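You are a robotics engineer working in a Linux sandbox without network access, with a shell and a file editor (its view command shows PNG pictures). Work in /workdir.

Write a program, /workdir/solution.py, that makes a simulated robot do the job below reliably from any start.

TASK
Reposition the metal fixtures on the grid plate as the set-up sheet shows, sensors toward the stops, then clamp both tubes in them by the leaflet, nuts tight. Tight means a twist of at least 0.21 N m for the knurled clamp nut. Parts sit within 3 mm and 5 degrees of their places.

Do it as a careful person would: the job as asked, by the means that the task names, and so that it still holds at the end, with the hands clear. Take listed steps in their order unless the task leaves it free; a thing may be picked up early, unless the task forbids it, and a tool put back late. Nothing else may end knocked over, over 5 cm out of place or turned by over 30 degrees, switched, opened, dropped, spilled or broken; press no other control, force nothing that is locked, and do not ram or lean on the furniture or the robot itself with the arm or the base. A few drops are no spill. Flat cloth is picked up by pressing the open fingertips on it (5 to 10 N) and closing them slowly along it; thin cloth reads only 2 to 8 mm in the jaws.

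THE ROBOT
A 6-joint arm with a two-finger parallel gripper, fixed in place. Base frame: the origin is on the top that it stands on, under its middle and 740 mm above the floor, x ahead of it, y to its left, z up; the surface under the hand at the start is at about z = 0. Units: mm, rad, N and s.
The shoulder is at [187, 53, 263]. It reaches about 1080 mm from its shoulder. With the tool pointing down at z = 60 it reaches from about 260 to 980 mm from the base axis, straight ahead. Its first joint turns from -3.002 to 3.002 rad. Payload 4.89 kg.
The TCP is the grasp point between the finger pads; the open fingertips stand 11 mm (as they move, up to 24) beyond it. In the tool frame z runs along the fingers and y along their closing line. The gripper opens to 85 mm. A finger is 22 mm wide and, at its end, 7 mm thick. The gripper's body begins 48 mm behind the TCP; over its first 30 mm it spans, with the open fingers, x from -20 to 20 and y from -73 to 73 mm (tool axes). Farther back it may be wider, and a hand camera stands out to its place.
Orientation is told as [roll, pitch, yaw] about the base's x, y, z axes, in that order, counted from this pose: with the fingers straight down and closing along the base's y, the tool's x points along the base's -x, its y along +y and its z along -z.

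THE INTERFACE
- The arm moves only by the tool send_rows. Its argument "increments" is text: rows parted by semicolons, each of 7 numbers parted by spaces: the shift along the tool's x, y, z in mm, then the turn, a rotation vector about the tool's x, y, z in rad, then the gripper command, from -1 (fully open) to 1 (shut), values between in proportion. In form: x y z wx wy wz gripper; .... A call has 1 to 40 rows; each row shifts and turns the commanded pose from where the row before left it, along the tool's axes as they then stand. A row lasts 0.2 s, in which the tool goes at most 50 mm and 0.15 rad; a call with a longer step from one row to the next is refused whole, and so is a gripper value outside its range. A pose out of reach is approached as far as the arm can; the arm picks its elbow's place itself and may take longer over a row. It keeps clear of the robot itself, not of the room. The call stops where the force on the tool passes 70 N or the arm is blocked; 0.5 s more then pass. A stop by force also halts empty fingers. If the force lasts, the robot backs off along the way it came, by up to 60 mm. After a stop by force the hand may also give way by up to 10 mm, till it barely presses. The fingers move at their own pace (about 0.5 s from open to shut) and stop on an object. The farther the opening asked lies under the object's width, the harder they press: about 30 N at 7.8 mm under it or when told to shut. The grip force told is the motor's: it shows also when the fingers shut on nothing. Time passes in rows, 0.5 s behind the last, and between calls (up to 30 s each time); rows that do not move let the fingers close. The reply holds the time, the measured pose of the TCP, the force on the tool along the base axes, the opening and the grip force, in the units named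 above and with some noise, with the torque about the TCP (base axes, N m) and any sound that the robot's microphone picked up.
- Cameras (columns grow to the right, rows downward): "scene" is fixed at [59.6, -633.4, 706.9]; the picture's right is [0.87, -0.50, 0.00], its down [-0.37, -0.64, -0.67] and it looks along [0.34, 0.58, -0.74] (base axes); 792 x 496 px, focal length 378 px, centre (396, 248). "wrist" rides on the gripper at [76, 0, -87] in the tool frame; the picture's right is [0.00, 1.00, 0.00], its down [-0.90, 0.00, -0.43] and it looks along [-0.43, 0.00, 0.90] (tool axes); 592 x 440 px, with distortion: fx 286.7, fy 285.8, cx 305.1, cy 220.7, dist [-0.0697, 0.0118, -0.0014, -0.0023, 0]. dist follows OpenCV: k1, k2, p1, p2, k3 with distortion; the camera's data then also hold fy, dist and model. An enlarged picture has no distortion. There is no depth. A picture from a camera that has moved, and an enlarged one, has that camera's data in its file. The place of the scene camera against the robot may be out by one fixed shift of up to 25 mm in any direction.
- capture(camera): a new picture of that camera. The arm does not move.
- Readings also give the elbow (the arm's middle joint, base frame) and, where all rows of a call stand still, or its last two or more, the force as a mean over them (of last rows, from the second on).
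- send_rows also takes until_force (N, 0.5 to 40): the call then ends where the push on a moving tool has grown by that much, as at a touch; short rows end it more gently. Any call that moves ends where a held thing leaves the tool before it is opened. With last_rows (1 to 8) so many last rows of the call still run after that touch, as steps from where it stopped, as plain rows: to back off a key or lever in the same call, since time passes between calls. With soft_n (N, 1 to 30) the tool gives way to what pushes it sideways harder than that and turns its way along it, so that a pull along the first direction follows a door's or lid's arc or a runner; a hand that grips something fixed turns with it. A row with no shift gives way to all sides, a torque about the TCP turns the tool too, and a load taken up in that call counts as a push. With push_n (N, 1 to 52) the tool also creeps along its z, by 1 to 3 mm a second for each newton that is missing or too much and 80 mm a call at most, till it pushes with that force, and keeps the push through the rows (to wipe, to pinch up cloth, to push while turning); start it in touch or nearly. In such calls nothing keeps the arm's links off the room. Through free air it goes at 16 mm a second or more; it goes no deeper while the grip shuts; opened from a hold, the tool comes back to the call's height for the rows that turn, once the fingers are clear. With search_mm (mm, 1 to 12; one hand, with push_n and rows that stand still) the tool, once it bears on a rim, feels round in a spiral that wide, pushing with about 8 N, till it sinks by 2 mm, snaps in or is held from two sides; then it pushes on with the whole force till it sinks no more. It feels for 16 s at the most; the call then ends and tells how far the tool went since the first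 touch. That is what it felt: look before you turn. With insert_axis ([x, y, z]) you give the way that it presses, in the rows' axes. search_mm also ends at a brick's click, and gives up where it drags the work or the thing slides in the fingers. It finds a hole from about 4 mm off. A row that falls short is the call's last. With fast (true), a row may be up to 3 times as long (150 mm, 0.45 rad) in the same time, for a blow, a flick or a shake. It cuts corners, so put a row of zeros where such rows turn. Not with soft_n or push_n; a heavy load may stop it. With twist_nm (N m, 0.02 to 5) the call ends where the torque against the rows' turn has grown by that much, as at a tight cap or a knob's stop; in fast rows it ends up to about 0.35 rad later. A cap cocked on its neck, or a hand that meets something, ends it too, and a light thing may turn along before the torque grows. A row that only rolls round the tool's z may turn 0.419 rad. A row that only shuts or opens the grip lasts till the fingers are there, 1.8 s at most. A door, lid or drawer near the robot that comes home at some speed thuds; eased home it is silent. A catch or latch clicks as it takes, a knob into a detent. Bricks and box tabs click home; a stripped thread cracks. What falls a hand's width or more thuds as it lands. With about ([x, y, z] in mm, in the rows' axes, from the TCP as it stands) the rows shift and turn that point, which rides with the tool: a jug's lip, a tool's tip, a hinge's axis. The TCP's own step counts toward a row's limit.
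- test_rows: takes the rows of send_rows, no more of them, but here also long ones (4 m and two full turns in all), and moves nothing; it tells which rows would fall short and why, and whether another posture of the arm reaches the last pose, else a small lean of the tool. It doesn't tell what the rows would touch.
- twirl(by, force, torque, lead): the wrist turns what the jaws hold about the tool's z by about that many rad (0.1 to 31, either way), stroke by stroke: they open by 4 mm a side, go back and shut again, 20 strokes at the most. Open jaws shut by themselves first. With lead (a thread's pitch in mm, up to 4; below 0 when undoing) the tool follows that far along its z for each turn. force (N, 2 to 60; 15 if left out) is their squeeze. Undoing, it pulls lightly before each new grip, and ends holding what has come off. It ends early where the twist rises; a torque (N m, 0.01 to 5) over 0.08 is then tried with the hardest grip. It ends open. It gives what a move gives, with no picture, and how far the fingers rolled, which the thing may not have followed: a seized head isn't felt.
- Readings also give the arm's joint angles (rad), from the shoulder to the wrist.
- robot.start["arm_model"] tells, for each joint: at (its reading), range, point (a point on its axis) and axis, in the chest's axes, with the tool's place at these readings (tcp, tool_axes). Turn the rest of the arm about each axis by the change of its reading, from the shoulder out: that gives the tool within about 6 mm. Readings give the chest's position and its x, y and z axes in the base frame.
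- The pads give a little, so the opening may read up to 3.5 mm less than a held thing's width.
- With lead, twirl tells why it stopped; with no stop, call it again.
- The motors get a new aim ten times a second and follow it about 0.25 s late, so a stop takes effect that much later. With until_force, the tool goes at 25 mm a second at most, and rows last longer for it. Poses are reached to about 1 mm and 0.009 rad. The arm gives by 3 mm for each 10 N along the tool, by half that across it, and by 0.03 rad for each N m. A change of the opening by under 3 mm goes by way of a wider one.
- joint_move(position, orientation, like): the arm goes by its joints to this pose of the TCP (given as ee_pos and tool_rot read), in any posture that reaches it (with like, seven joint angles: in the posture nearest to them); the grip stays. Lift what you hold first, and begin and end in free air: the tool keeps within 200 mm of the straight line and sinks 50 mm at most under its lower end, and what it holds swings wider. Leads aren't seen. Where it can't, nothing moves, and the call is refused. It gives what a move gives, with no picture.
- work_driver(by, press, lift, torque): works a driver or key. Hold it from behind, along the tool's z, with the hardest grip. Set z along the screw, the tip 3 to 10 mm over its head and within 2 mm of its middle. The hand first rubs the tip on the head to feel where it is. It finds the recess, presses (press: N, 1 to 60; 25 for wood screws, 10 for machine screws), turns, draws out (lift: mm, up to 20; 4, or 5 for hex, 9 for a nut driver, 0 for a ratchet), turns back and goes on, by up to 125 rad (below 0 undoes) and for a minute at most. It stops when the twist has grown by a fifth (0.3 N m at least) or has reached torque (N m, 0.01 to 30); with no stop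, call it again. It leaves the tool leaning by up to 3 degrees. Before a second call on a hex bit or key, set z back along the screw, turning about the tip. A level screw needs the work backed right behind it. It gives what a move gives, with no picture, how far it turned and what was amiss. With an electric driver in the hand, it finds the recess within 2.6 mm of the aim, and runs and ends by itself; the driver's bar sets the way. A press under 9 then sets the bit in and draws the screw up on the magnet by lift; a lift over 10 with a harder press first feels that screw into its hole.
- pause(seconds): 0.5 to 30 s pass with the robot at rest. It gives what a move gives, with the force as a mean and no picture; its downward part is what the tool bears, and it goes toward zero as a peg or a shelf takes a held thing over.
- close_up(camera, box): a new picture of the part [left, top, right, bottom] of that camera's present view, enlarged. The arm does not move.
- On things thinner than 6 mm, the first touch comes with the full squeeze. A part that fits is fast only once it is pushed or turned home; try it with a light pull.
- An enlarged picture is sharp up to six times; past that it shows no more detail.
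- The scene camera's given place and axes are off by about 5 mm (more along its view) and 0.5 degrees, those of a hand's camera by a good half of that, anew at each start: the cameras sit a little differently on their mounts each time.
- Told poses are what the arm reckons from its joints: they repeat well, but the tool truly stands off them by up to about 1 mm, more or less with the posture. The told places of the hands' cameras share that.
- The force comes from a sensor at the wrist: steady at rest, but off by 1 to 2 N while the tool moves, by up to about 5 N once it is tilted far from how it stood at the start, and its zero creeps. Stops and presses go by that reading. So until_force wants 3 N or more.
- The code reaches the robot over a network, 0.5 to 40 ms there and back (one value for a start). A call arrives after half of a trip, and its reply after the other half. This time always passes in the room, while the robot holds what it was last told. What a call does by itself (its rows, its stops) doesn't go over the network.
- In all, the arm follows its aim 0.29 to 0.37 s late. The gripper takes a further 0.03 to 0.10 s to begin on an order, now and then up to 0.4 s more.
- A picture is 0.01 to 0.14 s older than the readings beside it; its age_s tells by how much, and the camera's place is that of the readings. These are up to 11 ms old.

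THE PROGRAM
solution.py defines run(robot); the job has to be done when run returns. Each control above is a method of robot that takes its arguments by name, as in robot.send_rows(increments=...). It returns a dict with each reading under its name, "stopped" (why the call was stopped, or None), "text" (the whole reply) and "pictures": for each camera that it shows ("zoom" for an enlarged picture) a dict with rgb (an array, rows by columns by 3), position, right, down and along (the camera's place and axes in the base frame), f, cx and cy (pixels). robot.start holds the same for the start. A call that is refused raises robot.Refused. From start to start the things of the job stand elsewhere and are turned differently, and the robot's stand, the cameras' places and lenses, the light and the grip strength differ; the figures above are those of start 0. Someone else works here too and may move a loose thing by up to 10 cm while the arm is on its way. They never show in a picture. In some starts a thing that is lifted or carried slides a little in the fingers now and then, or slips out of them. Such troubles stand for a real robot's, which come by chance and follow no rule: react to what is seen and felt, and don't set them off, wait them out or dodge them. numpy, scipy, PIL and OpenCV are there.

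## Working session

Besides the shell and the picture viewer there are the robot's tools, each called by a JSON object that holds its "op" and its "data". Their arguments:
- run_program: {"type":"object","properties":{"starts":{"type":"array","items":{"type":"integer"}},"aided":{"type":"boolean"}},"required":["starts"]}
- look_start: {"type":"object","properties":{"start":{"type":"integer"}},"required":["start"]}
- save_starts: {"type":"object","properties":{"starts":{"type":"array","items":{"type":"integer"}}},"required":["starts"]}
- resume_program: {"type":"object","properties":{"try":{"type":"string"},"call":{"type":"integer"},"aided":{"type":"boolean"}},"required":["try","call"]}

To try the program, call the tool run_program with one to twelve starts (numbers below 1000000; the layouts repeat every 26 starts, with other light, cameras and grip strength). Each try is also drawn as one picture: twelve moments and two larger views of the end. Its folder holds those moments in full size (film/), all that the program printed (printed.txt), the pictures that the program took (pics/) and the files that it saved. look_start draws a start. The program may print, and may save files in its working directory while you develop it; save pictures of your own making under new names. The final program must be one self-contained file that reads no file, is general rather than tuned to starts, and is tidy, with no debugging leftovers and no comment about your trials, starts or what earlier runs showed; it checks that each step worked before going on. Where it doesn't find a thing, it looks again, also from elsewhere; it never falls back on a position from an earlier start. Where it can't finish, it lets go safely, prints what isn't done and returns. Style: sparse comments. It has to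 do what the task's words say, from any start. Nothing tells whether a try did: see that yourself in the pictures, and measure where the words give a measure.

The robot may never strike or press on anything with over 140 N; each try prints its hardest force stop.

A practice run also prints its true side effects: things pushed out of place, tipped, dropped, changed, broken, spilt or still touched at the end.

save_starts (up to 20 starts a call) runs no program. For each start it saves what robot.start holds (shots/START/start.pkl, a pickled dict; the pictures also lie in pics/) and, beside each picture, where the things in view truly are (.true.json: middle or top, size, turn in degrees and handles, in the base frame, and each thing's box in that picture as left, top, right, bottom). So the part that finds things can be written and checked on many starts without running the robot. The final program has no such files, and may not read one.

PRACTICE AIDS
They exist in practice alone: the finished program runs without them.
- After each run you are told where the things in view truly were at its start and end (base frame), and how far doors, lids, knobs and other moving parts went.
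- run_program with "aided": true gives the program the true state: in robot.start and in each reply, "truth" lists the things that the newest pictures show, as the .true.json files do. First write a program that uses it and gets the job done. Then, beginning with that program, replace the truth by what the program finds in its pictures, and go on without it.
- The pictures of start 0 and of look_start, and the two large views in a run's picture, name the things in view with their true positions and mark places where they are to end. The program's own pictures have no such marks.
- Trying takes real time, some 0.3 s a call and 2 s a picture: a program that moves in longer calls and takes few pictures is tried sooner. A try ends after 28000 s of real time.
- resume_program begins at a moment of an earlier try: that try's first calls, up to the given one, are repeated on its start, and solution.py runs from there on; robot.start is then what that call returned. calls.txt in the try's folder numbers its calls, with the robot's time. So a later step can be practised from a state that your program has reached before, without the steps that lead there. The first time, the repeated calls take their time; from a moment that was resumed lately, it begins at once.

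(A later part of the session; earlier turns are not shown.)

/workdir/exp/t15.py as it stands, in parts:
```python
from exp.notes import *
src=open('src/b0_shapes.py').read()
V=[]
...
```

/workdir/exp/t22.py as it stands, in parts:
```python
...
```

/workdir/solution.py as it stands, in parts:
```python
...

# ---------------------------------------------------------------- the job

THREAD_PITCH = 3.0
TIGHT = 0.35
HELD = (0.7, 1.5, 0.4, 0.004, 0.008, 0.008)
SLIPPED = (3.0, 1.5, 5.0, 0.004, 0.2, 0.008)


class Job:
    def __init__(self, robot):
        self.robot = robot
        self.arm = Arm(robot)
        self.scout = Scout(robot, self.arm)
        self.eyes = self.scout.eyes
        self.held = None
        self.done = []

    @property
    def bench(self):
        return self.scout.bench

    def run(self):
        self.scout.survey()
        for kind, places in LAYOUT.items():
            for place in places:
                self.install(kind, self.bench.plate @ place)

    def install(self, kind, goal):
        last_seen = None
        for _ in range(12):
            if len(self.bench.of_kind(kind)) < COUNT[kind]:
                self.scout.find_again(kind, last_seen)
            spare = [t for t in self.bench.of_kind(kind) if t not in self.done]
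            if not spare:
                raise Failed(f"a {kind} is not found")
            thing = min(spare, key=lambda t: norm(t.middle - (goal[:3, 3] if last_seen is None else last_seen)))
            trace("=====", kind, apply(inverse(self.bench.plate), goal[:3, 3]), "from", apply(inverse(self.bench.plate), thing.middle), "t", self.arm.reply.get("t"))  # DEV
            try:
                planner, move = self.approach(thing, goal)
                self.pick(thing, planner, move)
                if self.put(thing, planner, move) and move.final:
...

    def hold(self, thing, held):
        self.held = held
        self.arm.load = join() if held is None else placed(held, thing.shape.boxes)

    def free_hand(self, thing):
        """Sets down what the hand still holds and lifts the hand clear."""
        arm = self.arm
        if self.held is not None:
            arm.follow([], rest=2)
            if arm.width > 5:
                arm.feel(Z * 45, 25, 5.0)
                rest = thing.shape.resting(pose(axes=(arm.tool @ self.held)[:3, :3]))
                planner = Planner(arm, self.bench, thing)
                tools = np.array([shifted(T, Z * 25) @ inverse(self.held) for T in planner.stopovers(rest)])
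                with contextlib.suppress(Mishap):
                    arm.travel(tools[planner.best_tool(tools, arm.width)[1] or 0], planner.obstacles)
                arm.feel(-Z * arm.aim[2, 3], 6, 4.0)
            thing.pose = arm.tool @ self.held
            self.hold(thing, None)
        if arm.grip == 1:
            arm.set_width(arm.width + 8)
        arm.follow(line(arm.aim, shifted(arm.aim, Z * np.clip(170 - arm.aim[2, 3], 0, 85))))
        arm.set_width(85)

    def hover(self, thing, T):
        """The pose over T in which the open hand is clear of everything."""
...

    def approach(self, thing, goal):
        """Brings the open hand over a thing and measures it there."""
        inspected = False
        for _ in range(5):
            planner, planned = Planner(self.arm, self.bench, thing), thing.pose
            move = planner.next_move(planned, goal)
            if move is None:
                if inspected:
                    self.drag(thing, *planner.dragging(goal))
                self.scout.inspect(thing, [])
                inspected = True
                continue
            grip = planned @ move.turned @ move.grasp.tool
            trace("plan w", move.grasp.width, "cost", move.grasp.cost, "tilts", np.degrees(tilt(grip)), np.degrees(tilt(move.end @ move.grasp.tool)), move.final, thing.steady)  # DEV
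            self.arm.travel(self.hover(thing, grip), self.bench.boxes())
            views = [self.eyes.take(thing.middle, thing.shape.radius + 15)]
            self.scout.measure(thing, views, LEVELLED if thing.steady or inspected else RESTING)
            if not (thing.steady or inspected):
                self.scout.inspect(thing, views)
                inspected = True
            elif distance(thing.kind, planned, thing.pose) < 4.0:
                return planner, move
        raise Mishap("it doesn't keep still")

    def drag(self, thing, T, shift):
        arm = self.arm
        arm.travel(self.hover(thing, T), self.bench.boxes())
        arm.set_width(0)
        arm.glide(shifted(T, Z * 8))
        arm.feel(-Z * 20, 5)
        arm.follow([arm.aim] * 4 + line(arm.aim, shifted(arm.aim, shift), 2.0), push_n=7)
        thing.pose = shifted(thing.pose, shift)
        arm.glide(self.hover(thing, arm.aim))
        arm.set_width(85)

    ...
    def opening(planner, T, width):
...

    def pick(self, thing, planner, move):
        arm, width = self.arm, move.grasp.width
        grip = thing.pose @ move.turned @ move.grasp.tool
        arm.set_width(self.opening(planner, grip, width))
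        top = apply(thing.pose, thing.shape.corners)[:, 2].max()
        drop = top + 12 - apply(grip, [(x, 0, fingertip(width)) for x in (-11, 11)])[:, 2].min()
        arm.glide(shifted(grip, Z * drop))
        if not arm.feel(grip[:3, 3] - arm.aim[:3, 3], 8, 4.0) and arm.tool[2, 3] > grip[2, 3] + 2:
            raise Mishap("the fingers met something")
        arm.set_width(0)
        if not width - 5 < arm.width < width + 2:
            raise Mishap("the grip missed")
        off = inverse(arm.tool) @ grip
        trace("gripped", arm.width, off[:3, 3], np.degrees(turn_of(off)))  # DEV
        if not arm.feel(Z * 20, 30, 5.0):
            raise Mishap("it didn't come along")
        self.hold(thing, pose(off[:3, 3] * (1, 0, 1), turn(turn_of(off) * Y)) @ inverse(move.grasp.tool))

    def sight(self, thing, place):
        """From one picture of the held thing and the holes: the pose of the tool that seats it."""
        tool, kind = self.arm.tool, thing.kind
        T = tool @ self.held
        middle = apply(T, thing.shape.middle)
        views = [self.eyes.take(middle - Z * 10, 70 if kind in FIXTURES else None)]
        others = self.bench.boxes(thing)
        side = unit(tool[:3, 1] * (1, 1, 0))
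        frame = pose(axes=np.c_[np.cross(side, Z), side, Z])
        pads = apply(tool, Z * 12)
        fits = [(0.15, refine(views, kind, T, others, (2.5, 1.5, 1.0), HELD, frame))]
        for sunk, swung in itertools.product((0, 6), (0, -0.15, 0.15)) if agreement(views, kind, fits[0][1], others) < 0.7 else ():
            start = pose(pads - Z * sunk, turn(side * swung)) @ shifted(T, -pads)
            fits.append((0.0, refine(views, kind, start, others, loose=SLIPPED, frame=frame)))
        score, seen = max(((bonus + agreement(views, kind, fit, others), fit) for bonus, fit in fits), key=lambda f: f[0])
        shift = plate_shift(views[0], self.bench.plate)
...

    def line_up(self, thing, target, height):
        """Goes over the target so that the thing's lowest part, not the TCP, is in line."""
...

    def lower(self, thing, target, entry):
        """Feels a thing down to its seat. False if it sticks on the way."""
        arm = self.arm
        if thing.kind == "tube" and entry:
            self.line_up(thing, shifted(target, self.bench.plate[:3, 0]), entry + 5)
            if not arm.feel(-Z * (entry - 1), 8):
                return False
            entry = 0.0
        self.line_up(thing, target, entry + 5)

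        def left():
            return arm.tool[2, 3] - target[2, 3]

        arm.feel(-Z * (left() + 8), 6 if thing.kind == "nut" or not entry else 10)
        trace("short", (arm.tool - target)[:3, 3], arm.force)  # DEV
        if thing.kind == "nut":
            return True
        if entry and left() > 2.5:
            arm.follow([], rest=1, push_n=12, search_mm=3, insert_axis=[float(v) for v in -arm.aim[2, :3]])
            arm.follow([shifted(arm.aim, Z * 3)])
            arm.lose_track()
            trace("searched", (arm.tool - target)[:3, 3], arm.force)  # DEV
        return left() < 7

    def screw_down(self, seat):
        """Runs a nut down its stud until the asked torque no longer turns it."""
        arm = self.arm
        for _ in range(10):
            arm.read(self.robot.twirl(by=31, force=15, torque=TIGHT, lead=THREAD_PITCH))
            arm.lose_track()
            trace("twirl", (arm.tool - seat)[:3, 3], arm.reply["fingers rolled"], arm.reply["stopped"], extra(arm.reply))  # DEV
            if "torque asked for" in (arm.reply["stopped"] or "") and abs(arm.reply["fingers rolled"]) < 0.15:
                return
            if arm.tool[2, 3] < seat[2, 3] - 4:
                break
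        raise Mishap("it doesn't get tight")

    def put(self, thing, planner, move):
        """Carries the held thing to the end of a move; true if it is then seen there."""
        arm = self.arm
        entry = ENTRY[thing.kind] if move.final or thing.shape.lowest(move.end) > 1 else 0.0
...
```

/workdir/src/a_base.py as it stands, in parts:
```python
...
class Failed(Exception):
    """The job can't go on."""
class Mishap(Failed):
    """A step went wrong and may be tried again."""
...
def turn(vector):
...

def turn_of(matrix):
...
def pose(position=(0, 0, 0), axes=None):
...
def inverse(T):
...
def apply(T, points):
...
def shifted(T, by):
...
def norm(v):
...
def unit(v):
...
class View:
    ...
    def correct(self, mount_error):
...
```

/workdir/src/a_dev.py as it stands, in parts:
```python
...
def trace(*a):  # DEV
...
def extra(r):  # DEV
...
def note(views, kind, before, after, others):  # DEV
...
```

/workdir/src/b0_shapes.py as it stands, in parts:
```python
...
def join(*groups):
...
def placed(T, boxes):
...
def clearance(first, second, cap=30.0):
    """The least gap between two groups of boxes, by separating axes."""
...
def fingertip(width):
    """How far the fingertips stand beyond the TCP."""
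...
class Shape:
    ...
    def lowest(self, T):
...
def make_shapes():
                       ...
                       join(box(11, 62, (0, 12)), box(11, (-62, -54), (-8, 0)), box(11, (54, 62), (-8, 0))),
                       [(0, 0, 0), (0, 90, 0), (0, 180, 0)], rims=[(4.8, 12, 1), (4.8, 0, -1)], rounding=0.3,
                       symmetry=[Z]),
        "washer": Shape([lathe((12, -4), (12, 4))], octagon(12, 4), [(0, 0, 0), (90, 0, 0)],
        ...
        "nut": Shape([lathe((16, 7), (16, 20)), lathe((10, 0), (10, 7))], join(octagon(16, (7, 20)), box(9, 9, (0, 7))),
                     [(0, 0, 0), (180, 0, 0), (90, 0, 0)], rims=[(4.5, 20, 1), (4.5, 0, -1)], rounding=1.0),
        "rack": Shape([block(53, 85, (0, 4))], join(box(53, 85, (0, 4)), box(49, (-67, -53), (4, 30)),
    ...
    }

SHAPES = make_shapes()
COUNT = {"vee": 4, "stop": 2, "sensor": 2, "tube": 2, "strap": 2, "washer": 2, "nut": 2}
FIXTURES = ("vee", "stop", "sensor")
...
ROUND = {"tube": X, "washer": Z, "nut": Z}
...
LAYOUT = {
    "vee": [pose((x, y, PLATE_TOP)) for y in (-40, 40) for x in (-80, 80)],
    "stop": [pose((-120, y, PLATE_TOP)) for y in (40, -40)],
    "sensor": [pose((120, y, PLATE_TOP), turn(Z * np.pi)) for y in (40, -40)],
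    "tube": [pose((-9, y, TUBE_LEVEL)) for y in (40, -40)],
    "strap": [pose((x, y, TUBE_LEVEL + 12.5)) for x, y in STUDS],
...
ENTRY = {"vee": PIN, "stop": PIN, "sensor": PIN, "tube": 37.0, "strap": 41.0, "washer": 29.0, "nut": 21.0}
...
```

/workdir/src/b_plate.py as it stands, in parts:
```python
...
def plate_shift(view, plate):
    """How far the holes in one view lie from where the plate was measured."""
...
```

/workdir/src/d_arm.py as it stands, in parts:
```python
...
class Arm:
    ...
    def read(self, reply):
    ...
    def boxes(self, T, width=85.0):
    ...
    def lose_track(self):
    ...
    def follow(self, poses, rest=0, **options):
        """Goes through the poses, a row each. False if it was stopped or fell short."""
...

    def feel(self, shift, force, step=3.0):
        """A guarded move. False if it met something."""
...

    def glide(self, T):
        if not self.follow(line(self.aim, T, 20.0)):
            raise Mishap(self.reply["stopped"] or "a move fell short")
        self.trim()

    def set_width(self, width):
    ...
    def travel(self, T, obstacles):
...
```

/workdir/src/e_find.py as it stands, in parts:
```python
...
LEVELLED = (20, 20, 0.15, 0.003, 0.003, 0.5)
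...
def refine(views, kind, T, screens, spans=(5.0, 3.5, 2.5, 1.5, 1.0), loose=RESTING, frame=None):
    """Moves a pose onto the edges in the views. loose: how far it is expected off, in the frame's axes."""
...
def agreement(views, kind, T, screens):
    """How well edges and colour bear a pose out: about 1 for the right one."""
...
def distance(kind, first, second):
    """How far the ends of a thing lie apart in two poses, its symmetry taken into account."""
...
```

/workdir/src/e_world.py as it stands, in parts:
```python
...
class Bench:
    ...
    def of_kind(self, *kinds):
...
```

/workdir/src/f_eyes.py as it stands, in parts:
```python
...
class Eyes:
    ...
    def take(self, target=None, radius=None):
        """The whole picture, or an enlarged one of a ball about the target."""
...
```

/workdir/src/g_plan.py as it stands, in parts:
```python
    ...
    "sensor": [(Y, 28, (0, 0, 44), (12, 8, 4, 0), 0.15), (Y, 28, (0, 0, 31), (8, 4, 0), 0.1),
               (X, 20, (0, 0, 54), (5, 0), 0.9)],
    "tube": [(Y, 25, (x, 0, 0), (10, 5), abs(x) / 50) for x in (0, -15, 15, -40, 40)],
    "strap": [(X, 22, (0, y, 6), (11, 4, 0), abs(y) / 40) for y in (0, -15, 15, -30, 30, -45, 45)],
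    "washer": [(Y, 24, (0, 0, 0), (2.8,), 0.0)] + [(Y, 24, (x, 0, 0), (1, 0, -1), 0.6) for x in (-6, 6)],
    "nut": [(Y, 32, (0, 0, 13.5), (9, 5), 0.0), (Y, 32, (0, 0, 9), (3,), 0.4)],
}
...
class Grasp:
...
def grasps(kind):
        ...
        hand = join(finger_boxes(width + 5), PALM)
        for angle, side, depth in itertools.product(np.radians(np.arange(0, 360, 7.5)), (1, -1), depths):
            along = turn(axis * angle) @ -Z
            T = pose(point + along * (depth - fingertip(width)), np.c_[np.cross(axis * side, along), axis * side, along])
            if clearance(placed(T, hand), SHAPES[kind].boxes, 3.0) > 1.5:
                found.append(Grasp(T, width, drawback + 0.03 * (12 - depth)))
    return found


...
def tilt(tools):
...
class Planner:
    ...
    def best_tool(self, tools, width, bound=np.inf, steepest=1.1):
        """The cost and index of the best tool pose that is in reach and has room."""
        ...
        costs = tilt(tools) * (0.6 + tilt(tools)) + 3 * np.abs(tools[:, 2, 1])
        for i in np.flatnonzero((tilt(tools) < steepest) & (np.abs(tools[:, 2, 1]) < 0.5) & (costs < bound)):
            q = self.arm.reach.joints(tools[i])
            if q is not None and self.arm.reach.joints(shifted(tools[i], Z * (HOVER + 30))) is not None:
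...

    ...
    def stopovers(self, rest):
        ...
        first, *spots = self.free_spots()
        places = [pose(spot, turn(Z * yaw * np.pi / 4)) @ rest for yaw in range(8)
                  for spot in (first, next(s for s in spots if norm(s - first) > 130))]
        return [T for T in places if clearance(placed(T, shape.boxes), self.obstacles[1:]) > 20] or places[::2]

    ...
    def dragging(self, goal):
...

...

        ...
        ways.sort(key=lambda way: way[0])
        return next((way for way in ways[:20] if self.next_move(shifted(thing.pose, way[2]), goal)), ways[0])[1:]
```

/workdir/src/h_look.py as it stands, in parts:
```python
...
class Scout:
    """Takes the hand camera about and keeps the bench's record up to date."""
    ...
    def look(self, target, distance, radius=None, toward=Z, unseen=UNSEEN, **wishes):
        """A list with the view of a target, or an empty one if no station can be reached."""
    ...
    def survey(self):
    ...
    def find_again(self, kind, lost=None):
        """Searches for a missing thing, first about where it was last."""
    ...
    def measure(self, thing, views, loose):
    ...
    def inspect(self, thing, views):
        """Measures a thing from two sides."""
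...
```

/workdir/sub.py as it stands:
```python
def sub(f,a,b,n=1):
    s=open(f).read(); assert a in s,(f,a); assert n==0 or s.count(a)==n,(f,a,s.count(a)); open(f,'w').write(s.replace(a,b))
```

```bash
cd /workdir && kill -- -$(cat /tmp/bash_jobs.1000/b858b7dcdfb5/pid); cat > tmp/e.py <<'EOF'
from sub import sub
f='src/g_plan.py'
sub(f,"""               (X, 20, (0, 0, 54), (5, 0), 0.9)],""","""               (X, 20, (0, 0, 54), (5, 0), 0.9), (X, 20, (0, 0, 60), (10, 5), 0.9), (X, 20, (0, 0, 15), (10, 4), 0.7)],""")
sub(f,"""    "strap": [(X, 22, (0, y, 6), (11, 4, 0), abs(y) / 40) for y in (0, -15, 15, -30, 30, -45, 45)],""",
"""    "strap": [(axis, width, (0, y, 6), (11, 4, 0), abs(y) / 40)
              for axis, width in ((X, 22), (Z, 12)) for y in (0, 15, 30, 45)],""")
sub(f,"along = turn(axis * angle) @ -Z","along = turn(axis * angle) @ (X if axis[2] else -Z)")
sub(f,"""        for i in np.flatnonzero((tilt(tools) < steepest) & (np.abs(tools[:, 2, 1]) < 0.5) & (costs < bound)):
""","""        lowest = tools[:, 2, 3] + fingertip(width) * tools[:, 2, 2] - np.abs(tools[:, 2, :2]) @ (11, width / 2)
        for i in np.flatnonzero((tilt(tools) < steepest) & (np.abs(tools[:, 2, 1]) < 0.5) & (costs < bound) & (lowest > 0.7)):
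""")
sub(f,"""        places = [pose(spot, turn(Z * yaw * np.pi / 4)) @ rest for yaw in range(8)
""","""        yaws = 1 if abs(rest[2, :3] @ ROUND.get(self.thing.kind, 0 * Z)) > 0.99 else 8
        places = [pose(spot, turn(Z * yaw * np.pi / 4)) @ rest for yaw in range(yaws)
""")
sub(f,"for way in ways[:20] if","for way in ways[:12] if")
sub('src/b0_shapes.py',"[(0, 0, 0), (0, 90, 0), (0, 180, 0)], rims=[(4.8, 12, 1), (4.8, 0, -1)], rounding=0.3,\n                       symmetry=[Z])","[(0, 0, 0), (0, 90, 0), (0, 180, 0), (90, 0, 0)], rims=[(4.8, 12, 1), (4.8, 0, -1)],\n                       rounding=0.3, symmetry=[Z])")
sub('src/b0_shapes.py',"rims=[(4.5, 20, 1), (4.5, 0, -1)], rounding=1.0)","rims=[(4.5, 20, 1), (4.5, 0, -1)], rounding=0.4)")
EOF
./py tmp/e.py && timeout 500 ./py exp/t22.py
```

```text
12_17 vee 0: 0>0 0s | 1: 52>37 0s | 2: 45>45 0s | 3: 45>45 45>45 1s
12_17 stop 0: 0>0 0s | 1: 30>59 0s | 2: 2>2 47>52 1s | 3: 52>27 40>59 1s
12_17 sensor 0: 0>0 0s | 1: 18>45 0s | 2: 41>37 0s | 3: 50>52 0s | 4: 50>52 0s | 5: 37>39 50>52 1s
12_17 tube 0: 7>7 0s
12_17 strap 0: 0>0 1s | 1: 37>52 44>45 0>0 2s | 2: NONE 5s | 3: 44>45 0>0 0s
12_17 washer 0: 0>0 0s | 1: NONE 26s
12_17 nut 0: 0>0 0s | 1: 45>45 44>45 0>0 1s | 2: 37>52 0>0 0s
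12_14 vee 0: 7>7 0s | 1: 7>7 52>37 1s | 2: 7>7 59>30 0>0 1s | 3: 45>45 45>45 0>0 1s
12_14 stop 0: 0>0 0s | 1: 37>52 0>0 0s | 2: 12>12 47>52 0s | 3: 52>27 47>52 1s
12_14 sensor 0: 0>0 0s | 1: 11>11 26>37 0s | 2: 34>45 7>7 0s | 3: 13>13 50>52 0s | 4: 9>8 50>52 0s | 5: 37>38 43>59 1s
12_14 tube 0: 7>7 0s
12_14 strap 0: 0>0 0s | 1: 37>52 44>45 7>7 2s | 2: NONE 4s | 3: 59>29 7>7 0s
12_14 washer 0: 0>0 0s | 1: NONE 22s
12_14 nut 0: 0>0 0s | 1: 45>45 44>45 0>0 1s | 2: 0>0 44>45 0>0 1s
```

```bash
cd /workdir && cat > tmp/e.py <<'EOF'
from sub import sub
f='src/g_plan.py'
sub(f,"(11, 4, 0), abs(y) / 40)","(11, 4, 0, -2.5), abs(y) / 40)")
sub(f,"""[(Y, 24, (0, 0, 0), (2.8,), 0.0)] + [(Y, 24, (x, 0, 0), (1, 0, -1), 0.6) for x in (-6, 6)],""","""[(Y, 24, (0, 0, 0), (2.8, 1.4), 0.0)],""")
sub(f,"""[(Y, 32, (0, 0, 13.5), (9, 5), 0.0), (Y, 32, (0, 0, 9), (3,), 0.4)],""","""[(Y, 32, (0, 0, 13.5), (9, 4), 0.0)],""")
sub(f,"""        for angle, side, depth in itertools.product(np.radians(np.arange(0, 360, 7.5)), (1, -1), depths):
            along = turn(axis * angle) @ (X if axis[2] else -Z)
            T = pose(point + along * (depth - fingertip(width)), np.c_[np.cross(axis * side, along), axis * side, along])
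            if clearance(placed(T, hand), SHAPES[kind].boxes, 3.0) > 1.5:
                found.append(Grasp(T, width, drawback + 0.03 * (12 - depth)))
""","""        sides, offsets = ((1,), (0, -8, 8)) if kind in ("washer", "nut") else ((1, -1), (0,))
        for angle, side, depth, offset in itertools.product(np.arange(48) * np.pi / 24, sides, depths, offsets):
            along = turn(axis * angle) @ (X if axis[2] else -Z)
            axes = np.c_[np.cross(axis * side, along), axis * side, along]
            T = pose(point + axes @ (offset, 0, depth - fingertip(width)), axes)
            if clearance(placed(T, hand), SHAPES[kind].boxes, 3.0) > 1.5:
                found.append(Grasp(T, width, drawback + 0.03 * (12 - depth) + 0.08 * abs(offset)))
""")

f='src/i_job.py'
s=open(f).read()
s='''# ---------------------------------------------------------------- the job

LEAD = 2.0
TIGHT = 0.35
THREAD_START = 7.3
HELD = (0.7, 0.6, 0.5, 0.004, 0.008, 0.008)
SLID = (0.7, 0.6, 1.5, 0.004, 0.02, 0.008)
SWUNG = (2.0, 0.6, 4.0, 0.004, 0.2, 0.008)


class Job:
    def __init__(self, robot):
        self.robot = robot
        self.arm = Arm(robot)
        self.scout = Scout(robot, self.arm)
        self.eyes = self.scout.eyes
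        self.held = None
        self.done = {}

    @property
    def bench(self):
        return self.scout.bench

    def left_to_do(self):
        return [(kind, i) for kind in LAYOUT for i in range(COUNT[kind]) if (kind, i) not in self.done]

    def run(self):
        self.scout.survey()
        for _ in range(2 * sum(COUNT.values())):
            if not self.left_to_do():
                return
            kind, i = self.left_to_do()[0]
            self.done[kind, i], troubled = self.install(kind, self.bench.plate @ LAYOUT[kind][i])
            if troubled:
                self.recheck()
        raise Failed("parts keep leaving their places")

    def recheck(self):
        """After a mishap: strikes off the tubes that have been knocked out of place while they lay open."""
        for i, place in enumerate(LAYOUT["tube"]):
            tube = self.done.get(("tube", i))
            if tube and ("strap", 0) not in self.done:
                try:
                    self.scout.inspect(tube, [])
                    if distance("tube", tube.pose, self.bench.plate @ place) < 2.5:
                        continue
                except Mishap:
                    self.bench.things.remove(tube)
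                del self.done["tube", i]

    def install(self, kind, goal):
        """Brings a part of a kind to a goal. Gives the part, and whether anything went wrong on the way."""
        thing, troubled = None, False
        for _ in range(14):
            if len(self.bench.of_kind(kind)) < COUNT[kind]:
                self.scout.find_again(kind, thing)
            spare = [t for t in self.bench.of_kind(kind) if t not in self.done.values()]
            if not spare:
                raise Failed(f"a {kind} is not found")
            near = thing.middle if thing else goal[:3, 3]
            thing = min(spare, key=lambda t: norm(t.middle - near))
            trace("=====", kind, apply(inverse(self.bench.plate), goal[:3, 3]), "from", apply(inverse(self.bench.plate), thing.middle), "t", self.arm.reply.get("t"))  # DEV
            try:
                if distance(kind, thing.pose, goal) > 2.5:
                    planner, move = self.approach(thing, goal)
                    self.pick(thing, planner, move)
                    self.put(thing, planner, move)
                if distance(kind, thing.pose, goal) <= 2.5:
                    return thing, troubled
            except Mishap as mishap:
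                print(f"{kind}: {mishap}")
                trace("MISHAP", mishap)  # DEV
                troubled = True
                self.free_hand(thing)
                self.bench.things.remove(thing)
        raise Failed(f"a {kind} could not be put in its place")

'''+s[s.index("    def hold(self"):s.index("    def sight(self")]+'''    def sight(self, thing):
        """Measures the held thing in the fingers. Gives the shift of the plate's holes in the same picture."""
        kind = thing.kind
        middle = apply(self.arm.tool @ self.held, thing.shape.middle)
        views = [self.eyes.take(middle - Z * 10, 70 if kind in FIXTURES else None)]
        tool, others = self.arm.tool, self.bench.boxes(thing)
        T, pads, side = tool @ self.held, apply(tool, Z * 12), unit(tool[:3, 1] * (1, 1, 0))
        frame = pose(axes=np.c_[np.cross(side, Z), side, Z])

        def fit(sunk, swung, loose, bonus):
            start = pose(pads - Z * sunk, turn(side * swung)) @ shifted(T, -pads)
            seen = refine(views, kind, start, others, (4.0, 2.5, 1.5, 1.0)[loose != SWUNG:], loose, frame)
            return agreement(views, kind, seen, others) + bonus, seen

        fits = [fit(0, 0, HELD, 0.1)] + [fit(sunk, 0, SLID, 0) for sunk in range(2, 7 if kind == "washer" else 15, 2)]
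        if max(score for score, _ in fits) < 0.6 and kind not in ("washer", "nut"):
            fits += [fit(sunk, swung, SWUNG, -0.1) for sunk in (0, 6) for swung in (-0.3, -0.15, 0, 0.15, 0.3)]
        score, seen = max(fits, key=lambda item: item[0])
        shift = plate_shift(views[0], self.bench.plate)
        trace("in hand", views[0].n, np.array([f[0] for f in fits]), (apply(seen, thing.shape.middle) - apply(T, thing.shape.middle)) @ frame[:3, :3], np.degrees(turn_of(seen @ inverse(T))) @ frame[:3, :3], "plate", shift @ frame[:3, :3])  # DEV
        note(views, kind, T, seen, others)  # DEV
        if score < 0.45:
            raise Mishap("it has shifted in the fingers")
        self.hold(thing, inverse(tool) @ seen)
        return shift

'''+s[s.index("    def line_up(self"):s.index("    def lower(self")]+'''    def lower(self, thing, target, entry):
        """Feels a thing down to its seat. False if it sticks on the way."""
        arm = self.arm
        if thing.kind == "tube" and entry:
            self.line_up(thing, shifted(target, self.bench.plate[:3, 0]), entry + 5)
            if not arm.feel(-Z * (entry - 1), 8):
                return False
            entry = 0.0
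        self.line_up(thing, target, entry + 5)

        def left():
            return arm.tool[2, 3] - target[2, 3] - (THREAD_START if thing.kind == "nut" and entry else 0)

        arm.feel(-Z * (left() + 8), 6 if thing.kind == "nut" or not entry else 10)
        trace("short", (arm.tool - target)[:3, 3], arm.force)  # DEV
        if arm.width < 5:
            raise Mishap("it has slipped out")
        if entry and left() > 2.5:
            arm.follow([], rest=1, push_n=12, search_mm=4, insert_axis=[float(v) for v in -arm.aim[2, :3]])
            trace("searched", (arm.tool - target)[:3, 3], arm.force)  # DEV
            sunk = left() < 5
            arm.follow([shifted(arm.aim, Z * 1.5)])
            return sunk
        return left() < 5

    def twirl(self, by, torque):
        self.arm.read(self.robot.twirl(by=by, force=15, torque=torque, lead=float(np.sign(by) * LEAD)))
        self.arm.lose_track()
        trace("twirl", self.arm.tool[:3, 3], self.arm.reply["stopped"], extra(self.arm.reply))  # DEV
        if "nothing" in (self.arm.reply["stopped"] or ""):
            raise Mishap("it has come off the stud")
        return "torque asked for" in (self.arm.reply["stopped"] or "") and abs(self.arm.reply["fingers rolled"]) < 0.15

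    def screw_down(self, seat):
        """Runs a nut down its stud until the asked torque no longer turns it."""
        arm = self.arm
        end = seat[:3, 3] + Z * (4.5 + fingertip(32))
        upright = turn(np.cross(arm.aim[:3, 2], -Z)) @ arm.aim[:3, :3]
        arm.set_width(42)
        arm.glide(pose(end + Z * THREAD_START, upright))
        for _ in range(12):
            if self.twirl(31, TIGHT):
                if arm.tool[2, 3] < end[2] + 4:
                    return
                self.twirl(-7, 2 * TIGHT)
            if arm.tool[2, 3] < end[2] - 6:
                break
        raise Mishap("it doesn't get tight")

    def put(self, thing, planner, move):
        """Carries the held thing to the end of a move, lets go and measures it there."""
        arm = self.arm
        entry = ENTRY[thing.kind] if move.final or thing.shape.lowest(move.end) > 1 else 0.0
        arm.travel(shifted(move.end, Z * (entry + 20)) @ inverse(self.held), planner.obstacles)
        for _ in range(3):
            seat = shifted(move.end, self.sight(thing))
            target = seat @ inverse(self.held)
            swung = norm(turn_of(target @ inverse(arm.aim)))
            if swung > 0.05 and planner.best_tool(target[None], move.grasp.width)[1] is None:
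                raise Mishap("it has turned in the fingers")
            if self.lower(thing, target, entry) or not entry:
                break
            arm.glide(shifted(arm.aim, Z * (target[2, 3] + entry + 14 - arm.aim[2, 3])))
        else:
            raise Mishap("it doesn't go in")
        thing.pose = move.end
        self.hold(thing, None)
        if thing.kind == "nut" and move.final:
            self.screw_down(seat)
        arm.set_width(self.opening(planner, arm.tool, move.grasp.width))
        arm.glide(self.hover(thing, arm.aim))
        arm.set_width(85)
        view = self.eyes.take(thing.middle, max(thing.shape.radius + 15, 80))
        view.correct(inverse(view.told) @ shifted(view.pose, -plate_shift(view, self.bench.plate)))
        self.scout.measure(thing, [view], LEVELLED)
        thing.steady = distance(thing.kind, thing.pose, move.end) <= 2.5
        trace("placed", thing.steady, distance(thing.kind, thing.pose, move.end))  # DEV

    def stand_clear(self):
        self.arm.set_width(85)
        self.scout.look(self.bench.plate[:3, 3], 420, unseen=join())


def run(robot):
    job = Job(robot)
    try:
        job.run()
    except Failed as failure:
        print(f"Stopped: {failure}. Not done:", ", ".join(f"{kind} {i + 1}" for kind, i in job.left_to_do()))
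    if job.bench:
        job.stand_clear()
'''
s=s.replace("planned @ move.turned @ move.grasp.tool","planned @ move.pick").replace("thing.pose @ move.turned @ move.grasp.tool","thing.pose @ move.pick")
s=s.replace("""        arm.glide(shifted(T, Z * 8))
        arm.feel(-Z * 20, 5)""","""        arm.glide(shifted(T, Z * 5))
        arm.feel(-Z * 20, 5)""")
s=s.replace("""        for _ in range(5):
            planner, planned""","""        for _ in range(7):
            planner, planned""")
open(f,'w').write(s)
sub('src/d_arm.py','Mishap(self.reply["stopped"] or "a move fell short")','Mishap(self.why_stopped())',2)
sub('src/d_arm.py','''    def feel(self''','''    def why_stopped(self):
        return "it slipped out" if "left the tool" in self.reply["text"] else "a move was stopped"

    def feel(self''')
sub(f,'"it has slipped out"','"it slipped out"')
EOF
./py tmp/e.py && ./build && timeout 500 ./py exp/t22.py | grep -E "strap|washer|nut"
```

```text
1801 solution.py
12_17 strap 0: 0>0 1s | 1: 37>52 44>45 0>0 2s | 2: 37>52 44>45 0>0 2s | 3: 44>45 0>0 0s
12_17 washer 0: 0>0 0s | 1: 30>59 0>0 0s
12_17 nut 0: 0>0 0s | 1: 52>37 44>45 0>0 1s | 2: 37>52 0>0 0s
12_14 strap 0: 0>0 0s | 1: 37>52 44>45 7>7 2s | 2: 37>52 59>29 7>7 2s | 3: 59>29 7>7 0s
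12_14 washer 0: 0>0 0s | 1: 30>59 0>0 0s
12_14 nut 0: 0>0 0s | 1: 52>37 44>45 0>0 1s | 2: 0>0 45>45 0>0 1s
```

```bash
cd /workdir && cat > tmp/e.py <<'EOF'
from sub import sub
f='src/i_job.py'
sub(f,"""raise Mishap("it doesn't get tight")""","""raise Failed("a nut doesn't get tight")""")
sub(f,"""        self.held = None
        self.done = {}""","""        self.carried = self.held = None
        self.done = {}""")
sub(f,"""        self.held = held
""","""        self.carried, self.held = thing, held
""")
sub(f,"self.free_hand(thing)","self.free_hand()")
sub(f,"""    def free_hand(self, thing):
        \"\"\"Sets down what the hand still holds and lifts the hand clear.\"\"\"
        arm = self.arm
""","""    def free_hand(self):
        \"\"\"Sets down what the hand still holds and lifts the hand clear.\"\"\"
        arm, thing = self.arm, self.carried
""")
sub(f,"""    def stand_clear(self):
        self.arm.set_width(85)
        self.scout.look(self.bench.plate[:3, 3], 420, unseen=join())
""","""    def stand_clear(self):
        self.free_hand()
        if self.bench:
            self.scout.look(self.bench.plate[:3, 3], 420, unseen=join())
""")
sub(f,"""    except Failed as failure:""","""    except (Failed, robot.Refused) as failure:""")
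sub(f,"""    if job.bench:
        job.stand_clear()""","""    job.stand_clear()""")
EOF
./py tmp/e.py && ./build && cat exp/t9.py | head -30 && timeout 550 ./py exp/t9.py 17 19 4 2>&1 | tail -8 | cut -c1-400
```

```text
1801 solution.py
from dev import *
import sys,time
G=lib(); globals().update(G)
from exp.t8 import data,S
def overlay(v,things,crop=None):
    im=v.rgb[:,:,::-1].copy()
    for t in things:
        for u in v.project(edge_points(t.shape,t.pose,v.eye)[0]):
            if abs(u).max()<3000: cv2.circle(im,(int(u[0]*16),int(u[1]*16)),10,(255,0,255),-1,cv2.LINE_AA,4)
    return im
def survey(s,kinds=('card','rack','stop','sensor','nut','vee','tube','strap','washer'),verbose=True):
    vs,P=data(s); vs=vs[:13]; g=plate_colour(vs,P)
    for v in vs: v.grey=g
    B=Bench(P); tr=truth(s); o=[]
    for k in kinds:
        t0=time.time(); n={'card':2,'rack':1}.get(k) or COUNT[k]
        G['DEBUG']=k in sys.argv
        r=[(agreement(vs,k,t.pose,join()),t) for t in find_cards(vs,P)] if k=='card' else B.search(vs,k,P[:3,3],680,n+('more' in sys.argv)); e=[]
        for i,(sc,t) in enumerate(r):
            T=t.pose; c=apply(T,(t.shape.corners.min(0)+t.shape.corners.max(0))/2)
            d=min([norm(c-x['centre']) for x in tr if k in x['name']],default=-1)
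            e.append(('%.2f'%sc)+('/%.0f'%d if d>2.5 else '') if i<n else '(%.2f)'%sc)
            if i<n: B.things.append(t)
        o.append(f'{k[:4]} '+' '.join(e)+' %.0fs'%(time.time()-t0))
    if verbose: print(s,' | '.join(o),flush=True)
    pickle.dump((P,[(t.kind,t.pose) for t in B.things]),open(f'tmp/bench{s}.pkl','wb'))
    return vs,B
if __name__=='__main__':
    for s in [int(a) for a in sys.argv[1:] if a.isdigit()] or S:
        vs,B=survey(s)
17 card 0.84 1.01 2s | rack 1.06 1s | stop 1.20 1.18 2s | sens 1.24 0.89 4s | nut 1.11 1.10 1s | vee 1.09 1.03 1.01 0.92 4s | tube 1.29 0.89 2s | stra 1.12 0.95 3s | wash 1.04 0.93 2s
19 card 1.12 1.07 2s | rack 1.23 1s | stop 1.29 1.26 3s | sens 1.17 1.13 5s | nut 1.08 1.08 1s | vee 1.14 1.07 0.98 0.97 3s | tube 1.29 1.17 6s | stra 1.12 1.10 3s | wash 1.07 1.05 2s
4 card 1.12 1.14 2s | rack 0.86 1s | stop 1.38 1.25 3s | sens 1.13 1.01 4s | nut 1.04 1.04 1s | vee 1.10 1.06/3 0.95 0.85 4s | tube 1.25 0.86 2s | stra 1.08 0.96 3s | wash 1.09 1.05/136 2s
```

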